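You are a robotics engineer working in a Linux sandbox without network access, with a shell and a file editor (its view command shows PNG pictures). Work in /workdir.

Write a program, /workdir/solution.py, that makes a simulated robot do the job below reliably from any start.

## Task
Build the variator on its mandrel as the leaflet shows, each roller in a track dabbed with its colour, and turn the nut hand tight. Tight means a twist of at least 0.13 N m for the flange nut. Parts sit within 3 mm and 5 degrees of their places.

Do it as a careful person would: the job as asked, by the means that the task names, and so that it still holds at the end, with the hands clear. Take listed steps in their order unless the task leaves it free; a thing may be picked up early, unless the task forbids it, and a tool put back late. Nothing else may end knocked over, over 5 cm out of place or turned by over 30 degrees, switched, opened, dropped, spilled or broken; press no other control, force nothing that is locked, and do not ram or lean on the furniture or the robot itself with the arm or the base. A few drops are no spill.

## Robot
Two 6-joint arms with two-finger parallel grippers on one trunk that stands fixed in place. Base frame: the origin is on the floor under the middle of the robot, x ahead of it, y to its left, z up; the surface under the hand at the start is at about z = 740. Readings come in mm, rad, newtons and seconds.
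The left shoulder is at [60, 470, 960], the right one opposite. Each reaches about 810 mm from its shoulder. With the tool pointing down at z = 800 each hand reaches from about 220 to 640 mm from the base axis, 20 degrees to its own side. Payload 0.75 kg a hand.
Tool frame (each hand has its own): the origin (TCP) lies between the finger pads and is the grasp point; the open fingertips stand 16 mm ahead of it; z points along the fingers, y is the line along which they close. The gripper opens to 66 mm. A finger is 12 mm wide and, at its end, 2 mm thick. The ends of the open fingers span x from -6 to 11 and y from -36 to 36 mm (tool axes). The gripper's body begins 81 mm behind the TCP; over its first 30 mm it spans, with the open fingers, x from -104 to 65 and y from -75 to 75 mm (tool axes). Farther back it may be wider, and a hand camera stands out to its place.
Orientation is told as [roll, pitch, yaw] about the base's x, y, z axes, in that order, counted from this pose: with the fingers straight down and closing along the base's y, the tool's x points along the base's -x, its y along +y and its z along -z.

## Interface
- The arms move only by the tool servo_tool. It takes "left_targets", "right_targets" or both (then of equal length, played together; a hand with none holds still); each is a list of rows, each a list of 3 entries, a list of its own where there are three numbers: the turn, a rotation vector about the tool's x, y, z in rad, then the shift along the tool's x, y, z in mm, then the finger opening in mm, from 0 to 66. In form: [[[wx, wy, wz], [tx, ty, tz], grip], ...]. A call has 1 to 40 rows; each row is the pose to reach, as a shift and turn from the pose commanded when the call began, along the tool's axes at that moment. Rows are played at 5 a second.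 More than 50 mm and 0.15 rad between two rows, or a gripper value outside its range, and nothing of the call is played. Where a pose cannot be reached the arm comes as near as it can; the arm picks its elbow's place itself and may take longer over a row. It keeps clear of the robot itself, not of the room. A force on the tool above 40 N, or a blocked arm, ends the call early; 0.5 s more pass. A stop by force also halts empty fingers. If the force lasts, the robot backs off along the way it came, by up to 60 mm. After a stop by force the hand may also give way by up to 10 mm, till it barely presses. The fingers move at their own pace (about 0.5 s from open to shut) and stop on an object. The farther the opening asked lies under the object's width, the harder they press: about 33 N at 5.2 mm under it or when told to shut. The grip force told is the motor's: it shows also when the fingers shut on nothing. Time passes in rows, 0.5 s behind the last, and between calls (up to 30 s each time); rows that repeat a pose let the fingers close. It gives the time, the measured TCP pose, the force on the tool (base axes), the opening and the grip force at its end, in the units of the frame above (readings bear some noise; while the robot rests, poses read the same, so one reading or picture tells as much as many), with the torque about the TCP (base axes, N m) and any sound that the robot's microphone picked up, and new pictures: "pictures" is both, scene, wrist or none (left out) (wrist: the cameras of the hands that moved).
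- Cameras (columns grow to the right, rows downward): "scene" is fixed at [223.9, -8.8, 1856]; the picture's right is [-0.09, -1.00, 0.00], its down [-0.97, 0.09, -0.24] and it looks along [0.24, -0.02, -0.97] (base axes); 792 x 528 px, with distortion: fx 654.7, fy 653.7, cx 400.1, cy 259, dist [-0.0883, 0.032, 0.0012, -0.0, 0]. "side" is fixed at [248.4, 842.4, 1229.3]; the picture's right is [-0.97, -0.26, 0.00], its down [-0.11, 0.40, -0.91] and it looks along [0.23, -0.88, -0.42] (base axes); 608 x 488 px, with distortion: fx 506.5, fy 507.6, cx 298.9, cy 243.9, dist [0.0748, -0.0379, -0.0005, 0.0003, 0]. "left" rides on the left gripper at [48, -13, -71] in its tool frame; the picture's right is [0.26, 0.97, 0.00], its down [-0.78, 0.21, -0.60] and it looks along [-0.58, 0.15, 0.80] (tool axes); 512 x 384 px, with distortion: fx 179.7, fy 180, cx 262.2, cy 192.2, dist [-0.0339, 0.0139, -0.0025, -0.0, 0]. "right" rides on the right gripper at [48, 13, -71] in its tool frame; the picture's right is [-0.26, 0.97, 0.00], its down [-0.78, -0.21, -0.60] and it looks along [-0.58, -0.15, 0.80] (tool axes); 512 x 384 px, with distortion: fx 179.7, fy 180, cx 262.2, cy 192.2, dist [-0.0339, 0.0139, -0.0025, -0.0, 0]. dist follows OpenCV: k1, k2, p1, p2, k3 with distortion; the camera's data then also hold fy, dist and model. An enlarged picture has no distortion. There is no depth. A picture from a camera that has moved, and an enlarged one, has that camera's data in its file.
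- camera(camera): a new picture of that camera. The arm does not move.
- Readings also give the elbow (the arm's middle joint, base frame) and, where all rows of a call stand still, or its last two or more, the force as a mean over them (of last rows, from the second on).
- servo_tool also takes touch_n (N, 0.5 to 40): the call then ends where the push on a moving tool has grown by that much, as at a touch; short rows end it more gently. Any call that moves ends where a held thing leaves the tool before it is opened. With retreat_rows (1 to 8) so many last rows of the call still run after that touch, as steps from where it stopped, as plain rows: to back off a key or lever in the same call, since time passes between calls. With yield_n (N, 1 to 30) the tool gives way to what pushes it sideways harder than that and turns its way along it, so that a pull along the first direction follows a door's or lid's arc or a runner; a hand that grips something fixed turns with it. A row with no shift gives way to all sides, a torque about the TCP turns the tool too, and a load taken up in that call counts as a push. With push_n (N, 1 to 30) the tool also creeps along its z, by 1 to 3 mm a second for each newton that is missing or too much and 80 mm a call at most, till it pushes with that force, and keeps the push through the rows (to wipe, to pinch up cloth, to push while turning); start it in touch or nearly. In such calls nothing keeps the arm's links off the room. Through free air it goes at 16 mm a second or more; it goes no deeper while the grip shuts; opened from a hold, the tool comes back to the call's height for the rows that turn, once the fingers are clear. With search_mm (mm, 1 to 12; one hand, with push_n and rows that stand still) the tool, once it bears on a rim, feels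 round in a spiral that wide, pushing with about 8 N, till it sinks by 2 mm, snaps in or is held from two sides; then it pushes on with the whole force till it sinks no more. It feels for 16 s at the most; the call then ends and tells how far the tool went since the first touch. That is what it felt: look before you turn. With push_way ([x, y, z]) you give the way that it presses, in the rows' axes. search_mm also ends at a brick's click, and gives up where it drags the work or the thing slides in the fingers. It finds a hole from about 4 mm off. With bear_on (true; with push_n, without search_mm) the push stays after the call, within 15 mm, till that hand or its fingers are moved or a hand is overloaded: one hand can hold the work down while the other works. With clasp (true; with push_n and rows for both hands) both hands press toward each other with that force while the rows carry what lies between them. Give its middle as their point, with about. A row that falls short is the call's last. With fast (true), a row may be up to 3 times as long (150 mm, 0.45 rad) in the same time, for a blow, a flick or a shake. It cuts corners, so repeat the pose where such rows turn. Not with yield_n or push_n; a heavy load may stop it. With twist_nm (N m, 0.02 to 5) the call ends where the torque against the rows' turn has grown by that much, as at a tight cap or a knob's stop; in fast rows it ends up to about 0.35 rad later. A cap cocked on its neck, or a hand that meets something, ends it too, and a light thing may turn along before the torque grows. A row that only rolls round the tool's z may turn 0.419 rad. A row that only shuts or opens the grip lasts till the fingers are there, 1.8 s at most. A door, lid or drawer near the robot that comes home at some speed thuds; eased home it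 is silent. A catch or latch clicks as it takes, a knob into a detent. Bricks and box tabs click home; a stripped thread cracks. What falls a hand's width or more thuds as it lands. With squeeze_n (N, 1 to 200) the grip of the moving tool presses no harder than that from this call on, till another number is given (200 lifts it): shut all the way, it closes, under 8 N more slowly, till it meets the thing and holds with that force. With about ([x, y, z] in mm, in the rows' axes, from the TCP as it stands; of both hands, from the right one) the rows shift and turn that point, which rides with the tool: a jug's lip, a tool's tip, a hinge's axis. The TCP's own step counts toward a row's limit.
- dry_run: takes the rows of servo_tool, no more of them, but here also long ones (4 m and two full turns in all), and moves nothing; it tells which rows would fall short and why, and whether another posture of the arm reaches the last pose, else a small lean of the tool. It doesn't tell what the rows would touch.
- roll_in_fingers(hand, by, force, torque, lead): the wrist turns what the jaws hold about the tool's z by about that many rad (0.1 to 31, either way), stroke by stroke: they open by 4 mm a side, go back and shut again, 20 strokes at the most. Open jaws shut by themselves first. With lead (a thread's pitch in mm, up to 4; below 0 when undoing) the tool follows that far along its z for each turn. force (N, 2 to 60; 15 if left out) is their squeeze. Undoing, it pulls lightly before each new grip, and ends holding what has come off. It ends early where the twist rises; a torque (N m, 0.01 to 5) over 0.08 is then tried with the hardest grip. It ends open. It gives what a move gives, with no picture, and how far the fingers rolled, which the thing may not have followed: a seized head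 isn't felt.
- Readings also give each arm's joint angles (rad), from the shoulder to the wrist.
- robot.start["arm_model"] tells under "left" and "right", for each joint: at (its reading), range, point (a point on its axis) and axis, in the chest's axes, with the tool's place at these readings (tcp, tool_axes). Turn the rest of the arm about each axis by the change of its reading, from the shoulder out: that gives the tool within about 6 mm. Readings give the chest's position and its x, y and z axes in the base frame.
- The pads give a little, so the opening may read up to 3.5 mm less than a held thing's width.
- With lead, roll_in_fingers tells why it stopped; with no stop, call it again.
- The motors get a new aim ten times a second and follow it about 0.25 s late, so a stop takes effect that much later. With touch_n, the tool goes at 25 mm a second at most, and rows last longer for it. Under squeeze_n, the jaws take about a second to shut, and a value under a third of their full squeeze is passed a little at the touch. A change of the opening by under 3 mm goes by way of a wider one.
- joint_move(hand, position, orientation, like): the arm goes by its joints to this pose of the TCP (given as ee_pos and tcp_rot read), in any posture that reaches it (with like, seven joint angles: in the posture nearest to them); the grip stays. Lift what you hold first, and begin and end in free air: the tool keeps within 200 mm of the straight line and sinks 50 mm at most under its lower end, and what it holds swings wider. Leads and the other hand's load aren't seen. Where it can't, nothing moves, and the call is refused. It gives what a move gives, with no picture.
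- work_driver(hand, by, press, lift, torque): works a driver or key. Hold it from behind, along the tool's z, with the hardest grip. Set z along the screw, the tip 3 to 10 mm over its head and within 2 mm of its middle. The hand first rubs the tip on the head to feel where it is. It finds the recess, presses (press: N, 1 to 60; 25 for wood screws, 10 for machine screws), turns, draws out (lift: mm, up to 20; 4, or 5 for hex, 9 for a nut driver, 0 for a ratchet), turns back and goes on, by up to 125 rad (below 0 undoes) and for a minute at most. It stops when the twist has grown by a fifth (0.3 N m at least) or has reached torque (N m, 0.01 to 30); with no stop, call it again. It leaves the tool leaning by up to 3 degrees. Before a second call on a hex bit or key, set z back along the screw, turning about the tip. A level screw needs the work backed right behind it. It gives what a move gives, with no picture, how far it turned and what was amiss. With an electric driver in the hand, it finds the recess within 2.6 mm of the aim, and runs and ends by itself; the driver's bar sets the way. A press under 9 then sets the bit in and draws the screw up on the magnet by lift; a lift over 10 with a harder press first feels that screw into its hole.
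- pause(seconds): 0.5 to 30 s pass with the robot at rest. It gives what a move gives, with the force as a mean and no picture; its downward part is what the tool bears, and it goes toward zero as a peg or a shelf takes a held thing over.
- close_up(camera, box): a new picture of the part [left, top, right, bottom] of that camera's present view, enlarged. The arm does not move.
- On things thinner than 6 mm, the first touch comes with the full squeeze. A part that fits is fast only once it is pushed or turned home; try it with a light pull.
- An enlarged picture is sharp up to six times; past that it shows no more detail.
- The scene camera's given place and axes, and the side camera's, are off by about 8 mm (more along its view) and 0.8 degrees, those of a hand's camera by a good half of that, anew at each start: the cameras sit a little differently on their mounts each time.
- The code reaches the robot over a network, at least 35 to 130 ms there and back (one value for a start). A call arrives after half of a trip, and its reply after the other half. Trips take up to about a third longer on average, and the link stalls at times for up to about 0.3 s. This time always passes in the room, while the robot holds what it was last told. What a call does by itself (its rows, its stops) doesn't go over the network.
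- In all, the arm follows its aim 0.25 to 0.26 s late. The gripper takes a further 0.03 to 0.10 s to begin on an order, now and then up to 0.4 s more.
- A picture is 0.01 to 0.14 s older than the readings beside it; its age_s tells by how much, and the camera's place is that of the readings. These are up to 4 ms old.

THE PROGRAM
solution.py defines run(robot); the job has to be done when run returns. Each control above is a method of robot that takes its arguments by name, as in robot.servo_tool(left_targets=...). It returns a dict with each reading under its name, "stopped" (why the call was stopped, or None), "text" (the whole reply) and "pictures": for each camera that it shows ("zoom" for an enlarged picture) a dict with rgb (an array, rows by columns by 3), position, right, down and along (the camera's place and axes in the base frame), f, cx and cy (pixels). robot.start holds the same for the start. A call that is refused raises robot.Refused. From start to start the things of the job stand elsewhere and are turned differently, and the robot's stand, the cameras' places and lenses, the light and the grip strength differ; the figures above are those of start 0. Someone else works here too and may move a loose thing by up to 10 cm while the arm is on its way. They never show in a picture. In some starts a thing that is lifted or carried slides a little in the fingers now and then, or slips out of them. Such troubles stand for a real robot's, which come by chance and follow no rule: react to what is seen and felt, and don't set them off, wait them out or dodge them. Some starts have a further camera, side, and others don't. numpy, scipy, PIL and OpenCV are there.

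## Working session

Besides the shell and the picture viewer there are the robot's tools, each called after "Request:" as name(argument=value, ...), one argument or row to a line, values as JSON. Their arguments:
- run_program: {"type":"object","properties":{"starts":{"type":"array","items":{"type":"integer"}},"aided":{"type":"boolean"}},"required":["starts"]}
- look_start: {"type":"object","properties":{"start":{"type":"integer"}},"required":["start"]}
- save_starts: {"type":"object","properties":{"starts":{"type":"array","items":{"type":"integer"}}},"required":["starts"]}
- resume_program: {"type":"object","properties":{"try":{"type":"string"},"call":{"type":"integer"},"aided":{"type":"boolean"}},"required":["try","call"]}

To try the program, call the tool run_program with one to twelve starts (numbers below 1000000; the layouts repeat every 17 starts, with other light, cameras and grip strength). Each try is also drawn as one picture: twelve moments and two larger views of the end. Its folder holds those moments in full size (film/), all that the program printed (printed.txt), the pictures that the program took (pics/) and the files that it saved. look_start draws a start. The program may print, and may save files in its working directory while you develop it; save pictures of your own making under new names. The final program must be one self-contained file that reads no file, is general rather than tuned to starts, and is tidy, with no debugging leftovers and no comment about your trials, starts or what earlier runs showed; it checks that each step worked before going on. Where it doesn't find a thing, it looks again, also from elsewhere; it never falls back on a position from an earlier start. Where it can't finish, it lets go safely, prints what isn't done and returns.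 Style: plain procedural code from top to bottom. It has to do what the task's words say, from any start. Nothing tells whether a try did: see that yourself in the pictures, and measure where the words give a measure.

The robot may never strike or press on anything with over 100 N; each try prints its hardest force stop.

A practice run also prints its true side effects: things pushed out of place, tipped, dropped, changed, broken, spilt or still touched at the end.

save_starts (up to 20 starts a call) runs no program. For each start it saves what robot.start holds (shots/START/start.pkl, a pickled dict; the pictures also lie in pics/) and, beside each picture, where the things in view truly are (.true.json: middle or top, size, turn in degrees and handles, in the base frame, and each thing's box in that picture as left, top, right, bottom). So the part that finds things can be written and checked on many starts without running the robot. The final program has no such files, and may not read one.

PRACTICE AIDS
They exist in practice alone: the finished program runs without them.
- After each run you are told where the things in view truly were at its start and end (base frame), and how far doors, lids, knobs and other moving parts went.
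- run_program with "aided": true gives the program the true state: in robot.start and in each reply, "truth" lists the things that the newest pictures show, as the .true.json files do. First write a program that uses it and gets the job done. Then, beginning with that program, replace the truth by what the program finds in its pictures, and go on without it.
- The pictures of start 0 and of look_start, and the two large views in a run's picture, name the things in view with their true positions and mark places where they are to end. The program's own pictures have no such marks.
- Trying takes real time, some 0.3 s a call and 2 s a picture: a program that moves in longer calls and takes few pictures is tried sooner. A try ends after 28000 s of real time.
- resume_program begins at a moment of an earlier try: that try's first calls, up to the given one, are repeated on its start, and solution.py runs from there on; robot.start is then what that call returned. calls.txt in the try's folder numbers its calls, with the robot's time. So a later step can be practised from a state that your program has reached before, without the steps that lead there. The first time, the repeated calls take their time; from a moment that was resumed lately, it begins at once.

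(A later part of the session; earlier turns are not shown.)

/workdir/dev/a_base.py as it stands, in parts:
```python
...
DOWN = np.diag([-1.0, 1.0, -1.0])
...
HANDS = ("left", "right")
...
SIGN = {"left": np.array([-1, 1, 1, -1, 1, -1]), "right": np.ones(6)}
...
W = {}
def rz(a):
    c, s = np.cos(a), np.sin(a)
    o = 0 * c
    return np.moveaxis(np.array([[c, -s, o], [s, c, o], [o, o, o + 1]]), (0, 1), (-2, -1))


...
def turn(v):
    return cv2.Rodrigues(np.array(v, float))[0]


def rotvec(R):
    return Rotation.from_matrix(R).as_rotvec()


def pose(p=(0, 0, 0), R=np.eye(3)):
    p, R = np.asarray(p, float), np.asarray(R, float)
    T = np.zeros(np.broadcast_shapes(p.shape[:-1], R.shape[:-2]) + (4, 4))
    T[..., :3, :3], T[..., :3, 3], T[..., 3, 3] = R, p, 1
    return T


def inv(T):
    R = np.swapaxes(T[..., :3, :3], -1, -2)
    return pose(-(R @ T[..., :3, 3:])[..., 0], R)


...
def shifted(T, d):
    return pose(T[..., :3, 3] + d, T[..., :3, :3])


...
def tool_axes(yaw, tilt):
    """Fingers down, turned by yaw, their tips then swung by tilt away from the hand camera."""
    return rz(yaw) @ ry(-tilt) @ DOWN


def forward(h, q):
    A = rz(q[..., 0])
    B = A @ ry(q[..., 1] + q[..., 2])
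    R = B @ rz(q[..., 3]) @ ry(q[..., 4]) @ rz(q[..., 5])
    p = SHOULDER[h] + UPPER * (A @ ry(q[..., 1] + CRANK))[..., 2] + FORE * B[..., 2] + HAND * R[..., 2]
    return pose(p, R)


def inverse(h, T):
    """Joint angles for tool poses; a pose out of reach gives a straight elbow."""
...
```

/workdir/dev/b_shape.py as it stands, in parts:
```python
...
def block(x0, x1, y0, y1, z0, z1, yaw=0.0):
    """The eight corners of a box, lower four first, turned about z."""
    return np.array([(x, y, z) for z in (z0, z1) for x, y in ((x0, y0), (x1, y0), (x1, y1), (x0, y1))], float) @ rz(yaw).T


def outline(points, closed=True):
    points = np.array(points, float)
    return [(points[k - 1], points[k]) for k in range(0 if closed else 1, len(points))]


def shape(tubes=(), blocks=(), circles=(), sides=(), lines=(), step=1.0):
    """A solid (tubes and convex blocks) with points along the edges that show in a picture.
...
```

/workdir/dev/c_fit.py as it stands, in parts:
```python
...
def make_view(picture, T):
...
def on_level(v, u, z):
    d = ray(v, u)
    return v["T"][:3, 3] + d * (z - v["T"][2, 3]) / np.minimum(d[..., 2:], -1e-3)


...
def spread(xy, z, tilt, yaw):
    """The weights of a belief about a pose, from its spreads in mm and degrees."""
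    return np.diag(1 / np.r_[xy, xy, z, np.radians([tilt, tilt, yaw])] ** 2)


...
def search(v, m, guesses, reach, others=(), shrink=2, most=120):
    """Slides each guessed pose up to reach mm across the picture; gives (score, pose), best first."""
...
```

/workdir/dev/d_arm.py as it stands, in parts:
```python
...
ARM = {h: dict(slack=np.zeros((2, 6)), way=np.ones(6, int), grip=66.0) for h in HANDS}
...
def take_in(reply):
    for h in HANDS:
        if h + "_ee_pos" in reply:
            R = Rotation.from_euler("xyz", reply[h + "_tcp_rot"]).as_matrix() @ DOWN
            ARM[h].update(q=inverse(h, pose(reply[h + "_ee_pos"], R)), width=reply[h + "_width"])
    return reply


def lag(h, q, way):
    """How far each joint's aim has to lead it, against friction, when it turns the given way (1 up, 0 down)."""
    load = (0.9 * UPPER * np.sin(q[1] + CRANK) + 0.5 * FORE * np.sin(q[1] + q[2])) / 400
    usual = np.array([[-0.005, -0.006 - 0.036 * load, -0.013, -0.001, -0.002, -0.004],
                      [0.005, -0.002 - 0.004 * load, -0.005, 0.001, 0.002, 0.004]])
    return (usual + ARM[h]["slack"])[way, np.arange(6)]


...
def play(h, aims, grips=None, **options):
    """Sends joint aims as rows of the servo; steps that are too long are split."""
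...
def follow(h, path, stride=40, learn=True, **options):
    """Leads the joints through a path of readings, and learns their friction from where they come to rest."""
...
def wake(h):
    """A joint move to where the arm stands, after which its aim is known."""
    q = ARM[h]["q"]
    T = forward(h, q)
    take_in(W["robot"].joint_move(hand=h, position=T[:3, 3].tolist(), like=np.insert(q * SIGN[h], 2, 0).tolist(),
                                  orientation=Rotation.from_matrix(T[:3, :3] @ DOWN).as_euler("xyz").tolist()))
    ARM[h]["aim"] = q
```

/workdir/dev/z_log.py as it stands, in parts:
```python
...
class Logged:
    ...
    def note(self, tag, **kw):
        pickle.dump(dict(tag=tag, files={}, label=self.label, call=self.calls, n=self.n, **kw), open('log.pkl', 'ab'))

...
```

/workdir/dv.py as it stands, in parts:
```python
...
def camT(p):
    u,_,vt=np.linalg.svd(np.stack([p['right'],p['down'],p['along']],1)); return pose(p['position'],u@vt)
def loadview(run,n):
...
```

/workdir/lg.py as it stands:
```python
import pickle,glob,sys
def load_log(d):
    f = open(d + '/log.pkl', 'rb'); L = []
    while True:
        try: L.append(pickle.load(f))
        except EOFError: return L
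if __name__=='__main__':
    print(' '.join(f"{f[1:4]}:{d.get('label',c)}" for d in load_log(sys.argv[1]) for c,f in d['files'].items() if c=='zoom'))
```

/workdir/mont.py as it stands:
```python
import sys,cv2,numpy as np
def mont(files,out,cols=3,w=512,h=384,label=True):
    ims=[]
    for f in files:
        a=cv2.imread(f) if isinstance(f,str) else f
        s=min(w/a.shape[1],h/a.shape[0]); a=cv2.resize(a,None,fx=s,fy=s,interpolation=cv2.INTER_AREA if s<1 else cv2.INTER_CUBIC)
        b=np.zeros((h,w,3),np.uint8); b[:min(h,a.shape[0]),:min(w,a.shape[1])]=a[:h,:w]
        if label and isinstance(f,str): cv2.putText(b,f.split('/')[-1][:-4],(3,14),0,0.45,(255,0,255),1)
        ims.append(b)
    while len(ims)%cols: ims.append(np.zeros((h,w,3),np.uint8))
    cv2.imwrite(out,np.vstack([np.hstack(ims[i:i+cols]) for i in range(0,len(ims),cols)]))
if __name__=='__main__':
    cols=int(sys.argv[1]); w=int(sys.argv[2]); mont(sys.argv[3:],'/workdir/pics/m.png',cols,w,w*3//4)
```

```bash
cd /workdir; python3 - <<'E'
from dv import *
np.set_printoptions(precision=1)
L=load_log('runs/007_start15')
p0=None
for d in L[2:]:
    if 'left_ee_pos' not in d: continue
    p=np.r_[d['left_ee_pos'],np.array(d['left_tcp_rot'])*1000,d['right_ee_pos'],np.array(d['right_tcp_rot'])*1000]
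    if p0 is None: p0=p
    print(d['tag'][:5],d['time_s'],' '.join('%5.1f'%x for x in (p-p0)[:3]),' '.join('%3.0f'%x for x in (p-p0)[3:6]),'|',' '.join('%5.1f'%x for x in (p-p0)[6:9]),' '.join('%3.0f'%x for x in (p-p0)[9:]))
E
```

```text
jm 3.1   0.0   0.0   0.0   0   0   0 |   0.0   0.0   0.0   0   0   0
down 4.1   4.0  -2.8 -13.9  -8 -14  -1 |   1.1  -0.5 -19.7   0  -1   2
zero 4.9   3.9  -2.7 -14.3  -8 -14  -1 |   1.1  -0.7 -20.5   0  -1   2
zero 5.6   3.9  -2.5 -14.3  -8 -14  -1 |   1.1  -0.8 -20.7   0   0   2
zero 6.4   3.8  -2.4 -14.5  -8 -12  -1 |   1.1  -0.9 -20.9   0   0   2
zero 7.2   3.8  -2.3 -14.7  -8 -12  -1 |   1.0  -1.2 -21.1   0   0   2
zero 7.9   3.8  -2.5 -15.1  -8 -12  -1 |   1.0  -1.3 -21.2   0   0   2
zero 8.7   3.7  -2.4 -15.3  -8 -12  -1 |   0.9  -1.4 -21.4   0   0   2
zero 9.4   3.7  -2.4 -15.4  -7 -12  -1 |   0.9  -1.5 -21.6   0   2   2
zero 10.2   3.6  -2.3 -15.6  -6 -11  -1 |   1.0  -1.5 -22.0   0   2   0
pause 11.3   3.6  -2.2 -15.7  -6 -11  -1 |   1.0  -1.6 -22.2   0   2   0
pause 12.3   3.5  -2.2 -15.9  -6 -11  -1 |   1.0  -1.7 -22.4   0   2   0
pause 13.4   3.5  -2.1 -16.1  -6 -11  -1 |   0.9  -2.1 -22.3   0   2   0
pause 14.4   3.3  -1.8 -16.2  -6  -9  -1 |   0.9  -2.2 -22.5   0   4   0
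zero5 16.0   3.2  -1.8 -16.4  -6  -9  -1 |   0.9  -2.4 -22.8   0   4   0
zero5 17.6   3.1  -1.7 -16.7  -5  -9  -1 |   0.8  -2.1 -23.1   0   4   0
zero5 19.1   3.1  -1.7 -17.1  -5  -9  -1 |   0.8  -2.3 -23.3   0   4   0
zero5 20.7   3.0  -1.7 -17.3  -5  -7  -1 |   0.8  -2.4 -23.5   0   5   0
zero5 22.3   3.0  -1.6 -17.4  -5  -7  -1 |   0.9  -2.5 -23.8   0   5   0
zero5 23.8   2.9  -1.6 -17.6  -5  -7  -1 |   0.9  -2.6 -24.0   0   5   0
tiny 24.6   3.1  -1.8 -17.6  -5  -9  -1 |   0.9  -2.7 -24.1   0   5   0
tiny 25.4   3.1  -1.8 -17.7  -5  -9  -1 |   0.9  -2.7 -24.2   0   5   0
tiny 26.1   3.1  -1.7 -17.9  -5  -9  -1 |   0.9  -2.8 -24.2   0   5   0
tiny 26.9   3.1  -1.7 -17.9  -5  -9  -1 |   1.0  -2.9 -24.3  -2   5   2
tiny 27.7   3.0  -1.7 -18.0  -5  -7  -1 |   1.1  -3.1 -24.1  -2   5   2
tiny 28.4   3.0  -1.7 -18.1  -5  -7  -1 |   1.4  -2.9 -24.0  -2   4   2
tiny 29.2   3.5  -2.0 -18.3  -7 -11  -3 |   1.3  -3.0 -24.1  -2   4   2
tiny 30.0   3.2  -1.8 -19.1  -7  -9  -3 |   1.3  -3.0 -24.2  -2   4   2
hold 31.3   2.4  -1.4 -20.6  -7  -9  -3 |   1.5  -2.9 -24.4  -2   4   2
hold 32.7   2.4  -1.3 -20.8  -7  -9  -3 |   1.5  -2.7 -25.8  -2   4   2
hold 34.1   2.8  -1.7 -21.4  -7  -9  -3 |   1.5  -2.7 -26.1  -2   4   2
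hold 35.4   3.4  -1.9 -22.6  -7 -11  -3 |   2.0  -2.3 -25.8  -1  -2   2
hold 36.8   3.8  -2.2 -23.0  -8 -13  -3 |   1.9  -2.4 -26.7  -2   0   2
hold 38.2   3.8  -2.2 -23.5  -8 -15  -3 |   2.0  -2.5 -28.0  -2  -1   0
hold 39.5   3.6  -2.3 -24.7 -10 -15  -3 |   1.8  -2.5 -29.2  -2   1   0
hold 40.9   3.7  -2.4 -25.2 -10 -15  -3 |   1.9  -2.2 -29.6  -1  -2   0
pause 42.0   3.6  -2.3 -25.5  -8 -15  -3 |   1.8  -2.2 -29.8  -1  -2   0
pause 43.0   3.4  -2.2 -25.7  -8 -13  -3 |   1.7  -2.3 -30.1  -2   1   0
pause 44.1   3.4  -2.2 -26.1  -8 -13  -3 |   1.6  -2.4 -30.3  -2   1   0
touch 45.4   3.7  -2.2 -27.6  -8 -13  -3 |   1.9  -2.5 -31.9  -4  -2   0
touch 46.8   3.5  -2.3 -29.3  -8 -15  -3 |   1.9  -2.3 -34.9  -2   0   0
touch 48.2   3.2  -2.2 -32.5  -8 -13  -3 |   2.1  -2.2 -36.6  -2  -1   0
touch 49.5   3.6  -2.4 -33.0  -8 -13  -3 |   1.9  -2.5 -38.6  -2  -1   0
touch 50.9   3.2  -2.0 -35.8  -8 -13  -3 |   1.6  -2.7 -41.6  -2   4   0
touch 52.3   3.4  -2.3 -36.6  -8 -13  -3 |   1.8  -2.8 -43.5  -2   2   0
touch 53.6   3.3  -2.2 -38.8 -10 -15  -3 |   1.9  -2.4 -44.7  -2   0   0
touch 55.0   3.1  -2.1 -41.2  -8 -13  -3 |   1.9  -2.5 -46.4  -2   0  -2
```

```bash
cd /workdir
cat > dev/e7.py <<'E'
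def both(dq, rows, tag):
    kw = {}
    for h in HANDS:
        a = ARM[h]; D = inv(forward(h, a['aim'])) @ forward(h, a['aim'] + np.outer(rows, dq))
        kw[h + '_targets'] = [[rotvec(x[:3, :3]).tolist(), x[:3, 3].tolist(), 66] for x in D]
        a['aim'] = a['aim'] + rows[-1] * dq
    take_in(W['robot'].servo_tool(**kw))
    W['robot'].note('s', kind=tag, q=[ARM[h]['q'] for h in HANDS], aim=[ARM[h]['aim'] for h in HANDS])
def run(robot):
    W['robot'] = robot = Logged(robot)
    take_in(robot.start)
    for h in HANDS: wake(h)
    u = np.array([1.2, 1.0, 1.5, 2, -2.5, 2]) * 1e-3
    for tag, s, rows in (('.25', .25, [1]), ('.5', .5, [1]), ('1', 1, [1]), ('2', 2, [1]), ('4', 4, [1]), ('4in8', 4, np.arange(1, 9) / 8), ('back', 0.5, [-30, -30, -15, -5, 1]), ('roll', 0, [1])):
        for h in HANDS: follow(h, [inverse(h, pose([440, 250 if h == 'left' else -250, 980], tool_axes(0, 0.3)))], learn=False)
        both(u * 30, [0.5, 1], 'pre')
        for i in range(22): both(u * s if s else u * 0.25 + [0, 0, 0, 0, 0, 0.03], np.array(rows, float), tag)
E
cat dev/a_base.py dev/d_arm.py dev/z_log.py dev/e7.py > solution.py
```

```text
(no output)
```

Request:
run_program(
  starts=[11],
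  aided=true,
)

```text
start 11: the program ran to its end; ended at 226 s after 202 calls; force stops 0; side effects: none; picture: runs/011_start11/film.png
truly, at the start (base frame, mm): variator mandrel middle [466.0, 61.0, 809.0], turned -17.0 degrees; copper shim middle [432.0, 393.0, 758.0], turned -97.0 degrees; pulley boss middle [340.0, 331.0, 763.0], turned 107.0 degrees; red restrictor ring middle [415.0, 254.0, 759.0], turned -97.0 degrees; sliding pulley face middle [615.0, 313.0, 771.0], turned 6.0 degrees; yellow roller middle [398.0, -118.0, 758.0], turned 180.0 degrees; blue roller middle [443.0, -118.0, 758.0], turned 180.0 degrees; yellow roller middle [398.0, -166.0, 758.0], turned 180.0 degrees; blue roller middle [443.0, -166.0, 758.0], turned 180.0 degrees; yellow roller middle [398.0, -214.0, 758.0], turned 180.0 degrees; blue roller middle [443.0, -214.0, 758.0], turned 180.0 degrees; ramp plate middle [691.0, -292.0, 754.0], turned -115.0 degrees; nylon slider middle [342.0, -99.0, 747.0], turned 114.0 degrees; nylon slider middle [616.0, -62.0, 749.0], turned -45.0 degrees; nylon slider middle [434.0, -66.0, 746.0], turned -104.0 degrees; starter gear middle [548.0, -256.0, 758.0], turned -90.0 degrees
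truly, at the end (base frame, mm): variator mandrel middle [466.0, 61.0, 809.0], turned -17.0 degrees; copper shim middle [432.0, 393.0, 758.0], turned -97.0 degrees; pulley boss middle [340.0, 331.0, 763.0], turned 107.0 degrees; red restrictor ring middle [415.0, 254.0, 759.0], turned -97.0 degrees; sliding pulley face middle [615.0, 313.0, 771.0], turned 6.0 degrees; yellow roller middle [398.0, -118.0, 758.0], turned 180.0 degrees; blue roller middle [443.0, -118.0, 758.0], turned 180.0 degrees; yellow roller middle [398.0, -166.0, 758.0], turned 180.0 degrees; blue roller middle [443.0, -166.0, 758.0], turned 180.0 degrees; yellow roller middle [398.0, -214.0, 758.0], turned 180.0 degrees; blue roller middle [443.0, -214.0, 758.0], turned 180.0 degrees; ramp plate middle [691.0, -292.0, 754.0], turned -115.0 degrees; nylon slider middle [342.0, -99.0, 747.0], turned 114.0 degrees; nylon slider middle [616.0, -62.0, 749.0], turned -45.0 degrees; nylon slider middle [434.0, -66.0, 746.0], turned -104.0 degrees; starter gear middle [548.0, -256.0, 758.0], turned -90.0 degrees
```

```bash
cd /workdir; python3 - <<'E'
from dv import *
np.set_printoptions(precision=2)
L=[d for d in load_log('runs/011_start11') if d['tag']=='s']
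for kind in ('.25','.5','1','2','4','4in8','back','roll'):
    G=[d for d in L if d['kind']==kind]
    for i,h in enumerate(HANDS):
        q=np.array([d['q'][i] for d in G]); a=np.array([d['aim'][i] for d in G]); e=q-a; e-=e.mean(0)
        D=inv(forward(h,a))@forward(h,a+e); c=np.hstack([D[:,:3,3],rotvec(D[:,:3,:3])*1000])
        step=np.linalg.norm(np.diff(forward(h,a)[:,:3,3],axis=0),axis=1).mean()
        print(kind,h[0],'step %.2f'%step,'sd',c.std(0),'inc',np.diff(c,axis=0).std(0))
        if kind in('.5','2') and i==0: print((e*1000).T.round(1)[[0,1,4]])
E
```

```text
.25 l step 0.27 sd [0.96 0.36 0.57 2.28 2.35 1.84] inc [0.41 0.33 0.36 1.89 1.62 1.48]
.25 r step 0.31 sd [0.83 0.46 0.84 1.57 1.07 0.85] inc [0.34 0.32 0.35 1.28 0.97 0.94]
.5 l step 0.54 sd [0.41 0.63 0.38 2.1  1.86 2.35] inc [0.25 0.44 0.37 1.25 1.73 2.27]
[[-5.9 -3.5 -3.3 -0.7 -0.7 -1.2 -1.2 -1.6 -1.   0.   0.5  0.1 -0.6  2.8  2.9  2.5  2.1  1.7  2.8  1.3  1.8  1.1]
 [ 1.2  0.7  1.5  0.4 -0.   0.6 -0.1 -0.9 -1.5  2.1  1.4  1.8  0.5  0.3 -0.  -0.6 -1.  -1.6 -2.  -2.4 -0.  -0.4]
 [-1.3 -1.4 -2.5 -3.2 -2.4  1.8  1.1  2.   2.1  5.9  4.7  0.7 -1.3  0.3 -1.  -0.1  0.4  1.2 -3.4 -2.5 -1.2  0. ]]
.5 r step 0.62 sd [0.73 0.44 0.73 1.31 1.52 0.7 ] inc [0.41 0.47 0.36 1.66 1.77 0.84]
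1 l step 1.07 sd [0.5  0.48 0.49 2.4  1.38 2.24] inc [0.46 0.49 0.6  2.59 1.81 3.36]
1 r step 1.23 sd [0.49 0.65 0.62 1.54 2.34 1.22] inc [0.62 0.53 0.6  2.15 2.73 1.47]
2 l step 2.11 sd [0.49 0.51 0.64 2.16 1.56 2.6 ] inc [0.6  0.56 0.64 2.09 1.41 3.56]
[[-1.1  1.   0.3 -0.5 -0.7  0.1  0.3 -0.2 -1.  -1.4 -2.9 -1.8 -2.6  0.6  1.2  2.8  2.4  0.6 -0.5  1.8  1.1  0.6]
 [ 3.3  2.5  3.   0.7  1.8  0.3  1.4 -1.4 -0.7 -1.3 -0.  -1.4 -2.  -2.4 -1.2 -0.7  0.9  0.7  0.  -0.8 -1.1 -1.7]
 [-1.  -1.6  2.3 -2.5  1.5  2.3  0.2 -1.   3.7 -1.5  1.   2.5  0.6  0.5 -1.8 -3.1 -2.7  1.9  5.6 -0.8 -1.3 -5. ]]
2 r step 2.43 sd [0.73 0.53 0.6  2.53 2.56 2.28] inc [0.79 0.52 0.63 3.08 3.74 2.76]
4 l step 4.10 sd [0.59 0.75 0.77 2.65 2.2  2.03] inc [0.6  0.8  0.82 3.97 3.55 3.4 ]
4 r step 4.71 sd [0.56 0.87 0.53 2.17 2.48 2.8 ] inc [0.56 0.7  0.71 3.8  2.92 3.77]
4in8 l step 4.10 sd [0.48 0.58 0.56 1.83 2.42 3.11] inc [0.79 0.77 0.75 2.72 3.03 4.59]
4in8 r step 4.71 sd [0.72 0.58 0.78 2.21 3.46 2.15] inc [1.11 0.77 1.13 3.51 5.37 3.68]
back l step 0.54 sd [0.86 0.63 0.71 1.92 2.3  2.03] inc [1.11 0.84 0.85 2.78 3.42 3.09]
back r step 0.62 sd [0.78 0.65 1.02 2.02 2.54 2.18] inc [1.06 1.02 0.95 2.38 3.72 3.52]
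roll l step 0.27 sd [0.37 0.54 0.63 1.73 2.6  2.25] inc [0.47 0.47 0.32 2.18 3.01 3.12]
roll r step 0.31 sd [0.44 0.72 0.4  2.11 1.38 2.53] inc [0.34 0.52 0.31 3.07 1.21 4.21]
```

```bash
cd /workdir; python3 - <<'E'
s=open('dev/e7.py').read()
s=s[:s.index('def run')]+'''
def note(tag, **kw): W['robot'].note('s', kind=tag, q=[ARM[h]['q'] for h in HANDS], aim=[ARM[h]['aim'] for h in HANDS], **kw)
def jm(h, q):
    T = forward(h, q)
    r = take_in(W["robot"].joint_move(hand=h, position=T[:3, 3].tolist(), like=np.insert(q * SIGN[h], 2, 0).tolist(), orientation=Rotation.from_matrix(T[:3, :3] @ DOWN).as_euler("xyz").tolist()))
    ARM[h]["aim"] = q
    return r
def run(robot):
    W['robot'] = robot = Logged(robot)
    take_in(robot.start)
    for h in HANDS: wake(h)
    u = np.array([1.2, 1.0, 1.5, 2, -2.5, 2]) * 1e-3
    for tag, s, rows in (('jm.5', .5, [1]), ('jm3', 3, [1]), ('2x6', 2, [1] * 6), ('2', 2, [1]), ('.08', .08, [1]), ('.02', .02, [1])):
        for h in HANDS: follow(h, [inverse(h, pose([440, 250 if h == 'left' else -250, 980], tool_axes(0, 0.3)))], learn=False)
        both(u * 30, [0.5, 1], 'pre')
        for i in range(16):
            if tag[0] == 'j':
                for h in HANDS: r = jm(h, ARM[h]['aim'] + u * s)
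                note(tag, t=r['time_s'])
            else: both(u * s, np.array(rows, float), tag)
    h = 'left'
    for i in range(5):
        R = tool_axes(0, 0.3)
        follow(h, [inverse(h, pose([440, 250, z], R)) for z in (1000, 990, 980)], learn=False); note('p0')
        way = forward(h, ARM[h]['aim'])[2, :3] * -1
        r = take_in(robot.servo_tool(left_targets=[[[0, 0, 0], [0, 0, 0], 66]] * 5, push_n=3, push_way=way.tolist())); note('p1', text=r['text'], stopped=r['stopped'], t=r['time_s'])
        wake(h)
    R = tool_axes(0, 0)
    ARM[h]['grip'] = 0.0
    follow(h, [inverse(h, pose([480, 560, z], R)) for z in (950, 800, 775)], learn=False)
    for z in np.arange(773, 715, -3.0):
        r = follow(h, [ARM[h]['q']], learn=False) if False else play(h, [inverse(h, pose([480, 560, z], R)) + lag(h, ARM[h]['q'], np.array([1, 1, 1, 1, 0, 1]))] * 3, pictures='wrist' if z > 772 else 'none')
        note('press', z=z, f=r['left_ft_force'], mf=r.get('left_mean force'))
        if r['stopped'] or r['left_ft_force'][2] > 20: break
    follow(h, [inverse(h, pose([480, 560, 900], R))], learn=False)
'''
open('dev/e8.py','w').write(s)
E
cat dev/a_base.py dev/d_arm.py dev/z_log.py dev/e8.py > solution.py; python3 - <<'E'
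import sys; sys.path.insert(0,'/workdir')
from dv import *
v=loadview('runs/010_start11',1); print(v['name'],v['cam'])
import glob
ims=[]
for f in ('shots/11/pics/000_scene.png',):
    a=cv2.imread(f); 
    import json; j=json.load(open(f[:-4]+'.json')); 
    d=np.array([480,560,740])-j['position']; u=j['cx']+j['f']*d@j['right']/(d@j['along']), j['cy']+j['f']*d@j['down']/(d@j['along'])
    cv2.circle(a,(int(u[0]),int(u[1])),6,(0,0,255),2); cv2.imwrite('pics/m.png',a)
E
```

```text
11/1 scene
```

View /workdir/pics/m.png

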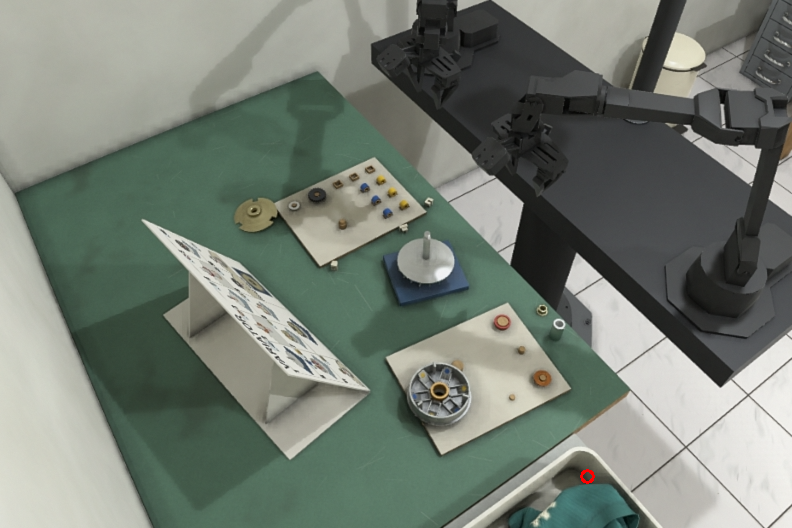

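```bash
cd /workdir; python3 - <<'E'
from dv import *
v=loadview('runs/010_start11',1); print(on_level(v,np.array([[545,428.],[570,388],[442,453],[627,390]]),740))
E
sed -i 's/480, 560/490, 470/g' dev/e8.py; cat dev/a_base.py dev/d_arm.py dev/z_log.py dev/e8.py > solution.py
```

```text
[[478.83 452.41 740.  ]
 [385.51 419.31 740.  ]
 [660.22 384.69 740.  ]
 [300.15 482.96 740.  ]]
```

```bash
cd /workdir; sed -i 's/490, 470/470, 455/g' dev/e8.py; cat dev/a_base.py dev/d_arm.py dev/z_log.py dev/e8.py > solution.py
```

```text
(no output)
```

Request:
run_program(
  starts=[11],
  aided=true,
)

```text
start 11: the program ran to its end; ended at 182 s after 175 calls; force stops 0; side effects: none; picture: runs/012_start11/film.png
truly, at the start (base frame, mm): variator mandrel middle [466.0, 61.0, 809.0], turned -17.0 degrees; copper shim middle [432.0, 393.0, 758.0], turned -97.0 degrees; pulley boss middle [340.0, 331.0, 763.0], turned 107.0 degrees; red restrictor ring middle [415.0, 254.0, 759.0], turned -97.0 degrees; sliding pulley face middle [615.0, 313.0, 771.0], turned 6.0 degrees; yellow roller middle [398.0, -118.0, 758.0], turned 180.0 degrees; blue roller middle [443.0, -118.0, 758.0], turned 180.0 degrees; yellow roller middle [398.0, -166.0, 758.0], turned 180.0 degrees; blue roller middle [443.0, -166.0, 758.0], turned 180.0 degrees; yellow roller middle [398.0, -214.0, 758.0], turned 180.0 degrees; blue roller middle [443.0, -214.0, 758.0], turned 180.0 degrees; ramp plate middle [691.0, -292.0, 754.0], turned -115.0 degrees; nylon slider middle [342.0, -99.0, 747.0], turned 114.0 degrees; nylon slider middle [616.0, -62.0, 749.0], turned -45.0 degrees; nylon slider middle [434.0, -66.0, 746.0], turned -104.0 degrees; starter gear middle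 [548.0, -256.0, 758.0], turned -90.0 degrees
truly, at the end (base frame, mm): variator mandrel middle [466.0, 61.0, 809.0], turned -17.0 degrees; copper shim middle [432.0, 393.0, 758.0], turned -97.0 degrees; pulley boss middle [340.0, 331.0, 763.0], turned 107.0 degrees; red restrictor ring middle [415.0, 254.0, 759.0], turned -97.0 degrees; sliding pulley face middle [615.0, 313.0, 771.0], turned 6.0 degrees; yellow roller middle [398.0, -118.0, 758.0], turned 180.0 degrees; blue roller middle [443.0, -118.0, 758.0], turned 180.0 degrees; yellow roller middle [398.0, -166.0, 758.0], turned 180.0 degrees; blue roller middle [443.0, -166.0, 758.0], turned 180.0 degrees; yellow roller middle [398.0, -214.0, 758.0], turned 180.0 degrees; blue roller middle [443.0, -214.0, 758.0], turned 180.0 degrees; ramp plate middle [691.0, -292.0, 754.0], turned -115.0 degrees; nylon slider middle [342.0, -99.0, 747.0], turned 114.0 degrees; nylon slider middle [616.0, -62.0, 749.0], turned -45.0 degrees; nylon slider middle [434.0, -66.0, 746.0], turned -104.0 degrees; starter gear middle [548.0, -256.0, 758.0], turned -90.0 degrees
```

```bash
cd /workdir; python3 - <<'E'
from dv import *
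np.set_printoptions(precision=2)
L=[d for d in load_log('runs/012_start11') if d['tag']=='s']
for kind in ('jm.5','jm3','2x6','2','.08','.02'):
    G=[d for d in L if d['kind']==kind]
    for i,h in enumerate(HANDS):
        q=np.array([d['q'][i] for d in G])[3:]; a=np.array([d['aim'][i] for d in G])[3:]; e=q-a; me=e.mean(0); e-=me
        D=inv(forward(h,a))@forward(h,a+e); c=np.hstack([D[:,:3,3],rotvec(D[:,:3,:3])*1000])
        print(kind,h[0],'sd',c.std(0),'inc',np.diff(c,axis=0).std(0),(me*1000).round(0),np.diff([d.get('t',0) for d in G]).mean().round(1))
P=[d for d in L if d['kind'] in('p0','p1')]
for a,b in zip(P[::2],P[1::2]): print(forward('left',b['q'][0])[:3,3]-forward('left',a['q'][0])[:3,3],b['stopped'],b['text'].split('\n')[-1][:200] if a is P[0] else '')
for d in L:
    if d['kind']=='press': print(d['z'],forward('left',d['q'][0])[:3,3].round(1),d['f'],d['mf'],((d['aim'][0]-d['q'][0])*1000).round(0))
E
```

```text
jm.5 l sd [0.33 0.41 0.26 2.31 2.37 1.54] inc [0.23 0.41 0.31 2.53 1.55 1.69] [-3.  8.  2. -3.  4. -3.] 1.6
jm.5 r sd [0.3  0.31 0.31 1.82 1.25 0.66] inc [0.24 0.43 0.12 1.8  0.83 0.92] [-5.  7.  3. -1.  3. -5.] 1.6
jm3 l sd [0.47 0.34 0.28 2.7  1.45 1.61] inc [0.77 0.52 0.39 3.52 2.24 2.2 ] [-4.  6.  2. -4.  2. -2.] 1.6
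jm3 r sd [0.26 0.39 0.37 2.54 2.02 2.14] inc [0.41 0.53 0.64 4.16 3.39 3.52] [-6.  6.  2. -1.  2. -5.] 1.6
2x6 l sd [0.49 0.71 0.44 1.99 2.34 2.7 ] inc [0.62 0.45 0.45 2.97 2.9  4.15] [-4.  6.  4. -3.  3. -3.] 0.0
2x6 r sd [0.32 0.53 0.35 2.07 2.53 2.33] inc [0.51 0.68 0.48 3.01 4.35 3.19] [-6.  7.  3. -1.  1. -5.] 0.0
2 l sd [0.53 0.4  0.56 2.09 1.2  1.72] inc [0.54 0.54 0.52 2.8  1.61 2.62] [-7.  5.  2. -3.  3. -7.] 0.0
2 r sd [0.49 0.46 0.55 1.87 2.55 1.88] inc [0.61 0.6  0.61 2.58 4.65 2.8 ] [-6.  7.  1. -1.  3. -7.] 0.0
.08 l sd [0.31 0.51 0.33 1.02 1.52 1.73] inc [0.26 0.22 0.13 0.97 1.51 1.6 ] [-3.  7.  6. -5.  3. -1.] 0.0
.08 r sd [0.68 0.46 0.43 0.56 0.81 0.87] inc [0.24 0.33 0.14 0.74 0.87 0.93] [-4.  9.  0.  3.  5. -3.] 0.0
.02 l sd [0.33 0.23 0.34 0.83 0.87 0.15] inc [0.06 0.09 0.05 0.54 0.59 0.02] [-5.  2.  5. -5.  9. -7.] 0.0
.02 r sd [0.42 0.15 0.48 1.08 1.38 0.52] inc [0.08 0.05 0.07 0.58 0.74 0.54] [ -6.   8.   7.   0.  -0. -10.] 0.0
[  0.1  -0.2 -11.6] None chest axes: [[1.0, 0.0, 0.0], [0.0, 1.0, 0.0], [0.0, 0.0, 1.0]]
[  0.2   0.2 -10.9] None 
[  0.1   0.1 -10.9] None 
[ -0.1   0.3 -10.4] None 
[ -0.3  -0.  -10.6] None 
773.0 [469.6 457.5 775. ] [2.3, 0.0, 2.5] [1.23, -0.52, 3.12] [-1.  2. -9.  1. -3.  1.]
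770.0 [469.  457.5 770.5] [-1.4, -0.5, 2.8] [-1.23, -0.44, 2.69] [-1. -2. -8.  1. -4.  1.]
767.0 [468.9 457.6 766.9] [-0.4, -0.2, 3.2] [-0.75, 0.06, 2.95] [-1. -3. -9.  1. -2.  1.]
764.0 [468.4 457.9 763. ] [-3.4, 0.4, 2.4] [-2.58, 0.06, 2.7] [-2. -6. -8.  1. -3.  1.]
761.0 [468.7 457.6 761. ] [-3.1, 0.9, 2.8] [-1.54, 0.39, 3.11] [-1. -4. -8.  1. -5.  2.]
758.0 [468.2 457.7 757. ] [-2.7, 0.1, 2.6] [-3.2, 0.35, 2.88] [-2. -5. -9.  1. -3.  1.]
755.0 [468.6 457.4 756.2] [-4.8, 1.5, 7.0] [-4.79, 0.75, 6.69] [-1. -0. -8.  1. -7.  2.]
752.0 [468.7 457.5 756.1] [-5.1, 0.2, 12.4] [-5.1, 0.33, 11.51] [ -1.   6.  -8.   1. -14.   2.]
749.0 [468.8 457.5 755.9] [-8.2, 0.5, 17.9] [-7.44, 0.36, 17.67] [ -1.  13.  -8.   1. -21.   2.]
746.0 [468.9 457.6 755.7] [-13.7, 1.7, 25.1] [-13.68, 1.08, 24.69] [ -1.  20.  -8.   1. -28.   2.]
```

```bash
cd /workdir
python3 - <<'E'
from dv import *
np.set_printoptions(precision=2)
L=[d for r in ('011','012') for d in load_log(f'runs/{r}_start11') if d['tag']=='s']
for kinds in (('2','4','4in8','2x6'),('jm3',),('back',)):
    E=[]
    for kind in kinds:
        G=[d for d in L if d['kind']==kind][:22]
        for i in (0,1):
            e=np.array([d['q'][i]-d['aim'][i] for d in G])[2:]; E.append(e-e.mean(0))
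    E=np.vstack(E)*1000; print(kinds,E.std(0)); print(np.corrcoef(E.T))
G=[d for d in L if d['kind']=='4']; print((np.array([d['q'][0]-d['aim'][0] for d in G])*1000).T.round(1))
G=[d for d in L if d['kind']=='jm3']; print((np.array([d['q'][0]-d['aim'][0] for d in G])*1000).T.round(1))
E
```

```text
('2', '4', '4in8', '2x6') [1.78 1.83 2.43 3.27 2.88 3.11]
[[ 1.   -0.08  0.06 -0.6  -0.16  0.71]
 [-0.08  1.   -0.66  0.05  0.42  0.01]
 [ 0.06 -0.66  1.    0.04 -0.7  -0.01]
 [-0.6   0.05  0.04  1.    0.08 -0.55]
 [-0.16  0.42 -0.7   0.08  1.    0.03]
 [ 0.71  0.01 -0.01 -0.55  0.03  1.  ]]
('jm3',) [1.26 1.61 2.09 3.2  2.67 2.64]
[[ 1.    0.05  0.01 -0.72 -0.2   0.72]
 [ 0.05  1.   -0.83  0.05  0.8  -0.19]
 [ 0.01 -0.83  1.   -0.17 -0.87  0.24]
 [-0.72  0.05 -0.17  1.    0.26 -0.74]
 [-0.2   0.8  -0.87  0.26  1.   -0.33]
 [ 0.72 -0.19  0.24 -0.74 -0.33  1.  ]]
('back',) [2.07 1.78 3.03 2.31 3.38 3.15]
[[ 1.   -0.15 -0.14 -0.79  0.21  0.76]
 [-0.15  1.   -0.34  0.28  0.03 -0.2 ]
 [-0.14 -0.34  1.    0.06 -0.69 -0.01]
 [-0.79  0.28  0.06  1.   -0.09 -0.66]
 [ 0.21  0.03 -0.69 -0.09  1.    0.04]
 [ 0.76 -0.2  -0.01 -0.66  0.04  1.  ]]
[[ -5.2  -5.4  -3.6  -3.   -3.6  -7.4  -6.5  -9.2  -6.3  -9.7  -4.8  -6.6  -3.2  -2.4  -5.2  -3.8  -6.6  -3.4  -4.   -5.4  -3.4  -2.5]
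 [  5.    2.5   2.4   1.9   3.9   3.3   6.    1.    4.9   1.8  -2.4  -3.4  -0.5  -0.5  -4.9  -2.7  -0.9  -1.1   1.5  -2.    0.7   0.7]
 [  4.2   5.9   4.6   3.9   2.8   2.2   2.9   5.9   4.3   4.6   7.4   8.7   5.5   3.8  12.7   8.1   7.4   7.3   2.7   5.3   4.2   5.8]
 [ -1.   -4.5  -0.4  -6.4   0.3  -2.   -8.4  -1.2  -5.8   0.   -6.2  -2.3  -8.3 -12.1  -2.5  -9.8  -3.2  -8.1 -11.7  -2.1  -5.3  -8.1]
 [  3.    2.3   2.5   0.5   7.    7.2   2.    3.1   4.8   9.1   7.2   3.3   6.3   7.7   1.5   1.1   6.3  -0.4   5.3   3.4   6.5   2.6]
 [ -8.   -7.   -5.7  -4.5  -2.6  -7.8  -6.2 -11.   -5.2  -9.6  -7.4  -4.9   0.8   1.6  -5.1  -3.5  -9.7  -0.   -0.1  -7.   -0.8   0.5]]
[[-4.2 -2.7 -4.2 -5.4 -3.8 -4.9 -3.7 -5.1 -3.1 -1.8 -5.4 -5.4 -3.1 -3.7 -2.9 -4.7]
 [13.1  9.9  7.5  7.3  8.2  5.2  6.5  7.8  6.8  5.4  7.   6.3  6.2  3.6  2.4  7.8]
 [-1.2  2.7  1.5  1.1 -1.4  1.9  0.8  0.7  1.3  3.4  2.2  1.1  0.4  6.3  6.4  0.9]
 [-4.6 -6.1 -0.4 -3.2 -1.3 -4.2 -0.7 -2.7 -7.7 -6.2  2.  -2.5 -4.5 -6.7 -8.7 -4.4]
 [ 5.9  1.6  4.1  4.1  3.9  3.8  1.5  3.2  0.6  0.1  4.9  4.1  1.8 -2.1 -3.7  4.6]
 [-6.6 -5.6 -2.4 -3.  -5.6 -4.4 -2.5 -4.1  1.1  2.4 -5.8 -2.6  0.8 -0.1  0.   1.1]]
```

```bash
cd /workdir; cat > dev/e_parts.py <<'E'


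# ---------------------------------------------------------------- the parts, in mm, each standing on its origin

THIRD = 2 * np.pi / 3
TRACKS = np.pi / 6 + np.arange(6) * np.pi / 3
DAB = np.array([45.96, 0.0, 25.15])


def mandrel_shape():
    base = block(-75, 75, -65, 65, 0, 12.46)
    return shape(tubes=[(0, 59.16, 45.46, 47.89), (0, 48, 24, 46), (0, 40, 47, 51), (0, 22, 47, 54.5), (0, 7, 50, 121.5), (0, 5.6, 120, 137.3)],
                 blocks=[base], lines=base[BLOCK_EDGES], circles=[(59.16, 47.89), (59.16, 45.46), (7, 58.3)],
                 sides=[(7, 59, 120), (5.87, 124, 135)], step=2)


def pulley_shape():
    blocks = [block(42.6, 52.9, -1.9, 1.9, 15, 45.3, k * THIRD) for k in range(3)]
    lines = [e for b in blocks for e in b[BLOCK_EDGES[[4, 5, 6, 7, 8, 11]]]]
    a = np.arange(12) * np.pi / 6
    dab = DAB + 4.68 * np.stack([0.736 * np.cos(a), np.sin(a), 0.677 * np.cos(a)], 1)
    for yaw in TRACKS:
        walls = [block(18.2, 49, 7.7 * s, 9.9 * s, 8, 22.2, yaw) for s in (-1, 1)]
        stop = block(16.2, 20.4, -7.5, 7.5, 8, 22.2, yaw)
        ramp = block(34.2, 51.9, -7.5, 7.5, 8, 14.0, yaw)
        ramp[[5, 6], 2] = 30.3
        blocks += walls + [stop, ramp]
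        lines += outline(dab @ rz(yaw).T) + list(stop[BLOCK_EDGES[[5]]]) + list(ramp[BLOCK_EDGES[[4, 5, 6]]])
        lines += [e for b in walls for e in b[BLOCK_EDGES[[4, 6]]]]
    return shape(tubes=[(52.1, 55.4, 12, 36.26), (40, 59, 11, 13.7), (12.35, 16.45, 0, 33.3), (16, 40, 6, 13.7)], blocks=blocks, lines=lines,
                 circles=[(52.1, 36.26), (55.4, 36.26), (59, 11), (59, 13.7), (55.4, 13.7), (12.35, 33.3), (16.45, 33.3)],
                 sides=[(55.4, 14, 36), (16.45, 22, 33)], step=2)


def plate_shape():
    gap = np.arcsin(6.66 / 50)
    a = np.linspace(gap, THIRD - gap, 7)
    outer = 50 * np.stack([np.cos(a), np.sin(a)], 1)
    inner = np.vstack([[36, 6.66], 0.72 * outer[1:-1], rz(THIRD)[:2, :2] @ [36, -6.66]])
    blocks, lines, circles = [], [], [(14.92, 18), (14.92, 10.24), (8.08, 18)]
    for k in range(3):
        R = rz(k * THIRD).T
        blocks += [np.array([(*u, z) for z in (0, 2.5) for u in (inner[i], outer[i], outer[i + 1], inner[i + 1])]) @ R for i in range(6)]
        for z in (0.1, 2.5):
            lines += outline(np.array([(49.55, 6.66, z), (38.87, 6.66, z), (38.87, -6.66, z), (49.55, -6.66, z)]) @ R, False)
            circles.append((50, z, 0, 0, k * THIRD + gap, (k + 1) * THIRD - gap))
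    rims = [(49.6, 50, 0, 0)][:0]
    return shape(tubes=[(7.3, 14.92, 10, 18), (28, 38.87, 0, 2.5), (20, 29, 2, 5), (14, 22, 4, 7.5), (12, 17, 7, 9.5)] + rims,
                 blocks=blocks, lines=lines, circles=circles, sides=[(14.92, 10.5, 17.5)], step=1.5)
E
cat > c1.py <<'E'
from dv import *
exec(open('dev/e_parts.py').read())
SH=dict(mandrel=mandrel_shape(),face=pulley_shape(),ramp=plate_shape())
def fingers(w,Th):
    bl=[]
    for s in (-1,1):
        b=np.array([(x*(5.5+0.3*d)+1.5,s*(w/2+y),16-d) for d,ys in ((0,(0,2)),(70,(6.6,34))) for x,y in ((-1,ys[0]),(1,ys[0]),(1,ys[1]),(-1,ys[1]))]); bl.append(b)
    return [(shape(blocks=bl),Th,-4)]
out={}
for r in sys.argv[1:]:
    run='runs/'+r; L=load_log(run); truth={t['name']:t for t in L[0]['truth']}
    MT={h:inv(pose(L[0][h+'_ee_pos'],Rotation.from_euler('xyz',L[0][h+'_tcp_rot']).as_matrix()@DOWN))@camT(L[0]['pictures'][h]) for h in HANDS}
    res=[]
    for i,d in enumerate(L):
        if d['tag']=='close_up' and d['label'].split()[0] in SH:
            name,h=d['label'].split()[:2]; t=[t for k,t in truth.items() if name in k][0]; m=SH[name]
            p=dict(d['pictures']['zoom']); p['rgb']=cv2.imread(run+'/'+d['files']['zoom'])[...,::-1]; v=make_view(p,camT(p)); Th=v['T']@inv(MT[h]); v['fingers']=fingers(66,Th)
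            T0=shifted(pose(t['centre'],rz(np.radians(t['yaw']))),[0,0,-t['size'][2]/2]); dd=T0[:3,3]-v['T'][:3,3]
            tl=[np.eye(3)] if t['tilt']==0 else [turn(np.radians(t['tilt'])*np.array([np.cos(a),np.sin(a),0])) for a in np.arange(8)*np.pi/4]
            G=[pose(T0[:3,3]+dd*s,R@T0[:3,:3]) for s in (-0.06,0,0.06) for R in tl]
            best=max((fit([v],m,T,spread(10,10,4,5),sigmas=(7,5,4,3,2,1.5,1,1)) for s,T in search(v,m,G,35,shrink=4)[:3]),key=lambda f:f[1])
            g=L[i-1]; res.append(dict(name=name,h=h,label=d['label'],q=inverse(h,Th),qj=np.delete(L[i-2][h+'_joint angles'],2)*SIGN[h],qr=g['q'],aim=g['aim'],way=g['way'],obj=inv(v['T'])@best[0],score=best[1],H=best[3],cam=v['T'],T0=T0,mount=MT[h],file=d['files']['zoom'],mid=m['middle']))
    pickle.dump(res,open(run+'/fits.pkl','wb')); print(r,np.array([x['score'] for x in res]).round(2))
E
(python3 c1.py 010_start13 010_start11 & python3 c1.py 010_start7 010_start6; wait) 2>&1 | tail -20
```

```text
010_start13 [0.8  0.8  0.79 0.84 0.82 0.75 0.83 0.83 0.83 0.81 0.75 0.4  0.82 0.82 0.83 0.83 0.66 0.81 0.84 0.85 0.85 0.83 0.75 0.77 0.85 0.85 0.85 0.88 0.74 0.74 0.73 0.72 0.78 0.82 0.79 0.79 0.79 0.76 0.75
 0.76 0.76 0.78 0.77 0.8  0.75 0.77 0.68 0.68 0.67 0.76 0.81 0.77 0.87 0.87 0.88 0.8  0.77 0.81 0.78 0.78 0.79 0.79 0.76 0.67 0.81 0.81 0.83 0.76 0.79 0.74 0.83 0.83 0.83 0.83 0.82 0.82 0.82 0.78
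 0.73 0.78 0.78 0.79 0.79 0.75 0.72 0.85 0.75 0.74 0.74 0.77 0.81 0.8 ]
010_start11 [0.84 0.85 0.85 0.83 0.86 0.85 0.37 0.36 0.36 0.81 0.85 0.82 0.27 0.3  0.33 0.45 0.72 0.88 0.86 0.86 0.85 0.44 0.88 0.85 0.79 0.79 0.8  0.82 0.76 0.75 0.75 0.77 0.76 0.73 0.79 0.38 0.79 0.82 0.78
 0.81 0.78 0.77 0.78 0.35 0.8  0.75 0.77 0.78 0.78 0.78 0.76 0.79 0.85 0.84 0.85 0.77 0.78 0.82 0.85 0.85 0.85 0.83 0.82 0.82 0.84 0.83 0.82 0.79 0.72 0.78 0.84 0.84 0.84 0.82 0.84 0.86 0.85 0.86
 0.87 0.88 0.87 0.87 0.87 0.87 0.85 0.87 0.88 0.89 0.87 0.86 0.86 0.88]
010_start7 [0.8  0.81 0.81 0.79 0.82 0.45 0.82 0.8  0.82 0.83 0.75 0.76 0.8  0.8  0.8  0.8  0.84 0.77 0.79 0.79 0.79 0.74 0.79 0.76 0.8  0.79 0.78 0.79 0.75 0.76 0.76 0.77 0.8  0.8  0.78 0.77 0.77 0.76 0.78
 0.75 0.74 0.73 0.74 0.77 0.79 0.76 0.75 0.7  0.72 0.79 0.77 0.79 0.36 0.26 0.22 0.84 0.81 0.74 0.75 0.76 0.75 0.74 0.84 0.83 0.82 0.83 0.83 0.77 0.82 0.72 0.82 0.82 0.82 0.76 0.74 0.72 0.74 0.78
 0.36 0.8  0.8  0.8  0.8  0.4  0.84 0.75 0.75 0.75 0.74 0.86 0.54 0.74]
010_start6 [0.79 0.79 0.79 0.78 0.76 0.81 0.31 0.73 0.3  0.79 0.74 0.76 0.72 0.72 0.74 0.72 0.74 0.82 0.78 0.78 0.78 0.75 0.81 0.7  0.83 0.82 0.82 0.81 0.75 0.76 0.76 0.71 0.69 0.71 0.71 0.72 0.71 0.71 0.79
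 0.76 0.71 0.71 0.7  0.75 0.72 0.73 0.72 0.72 0.72 0.18 0.79 0.85 0.73 0.73 0.73 0.71 0.79 0.73 0.74 0.75 0.75 0.75 0.82 0.82 0.82 0.81 0.83 0.83 0.82 0.73 0.74 0.34 0.76 0.74 0.82 0.82 0.82 0.81
 0.77 0.84 0.84 0.84 0.84 0.78 0.78 0.83 0.79 0.78 0.79 0.82 0.8  0.76]
```

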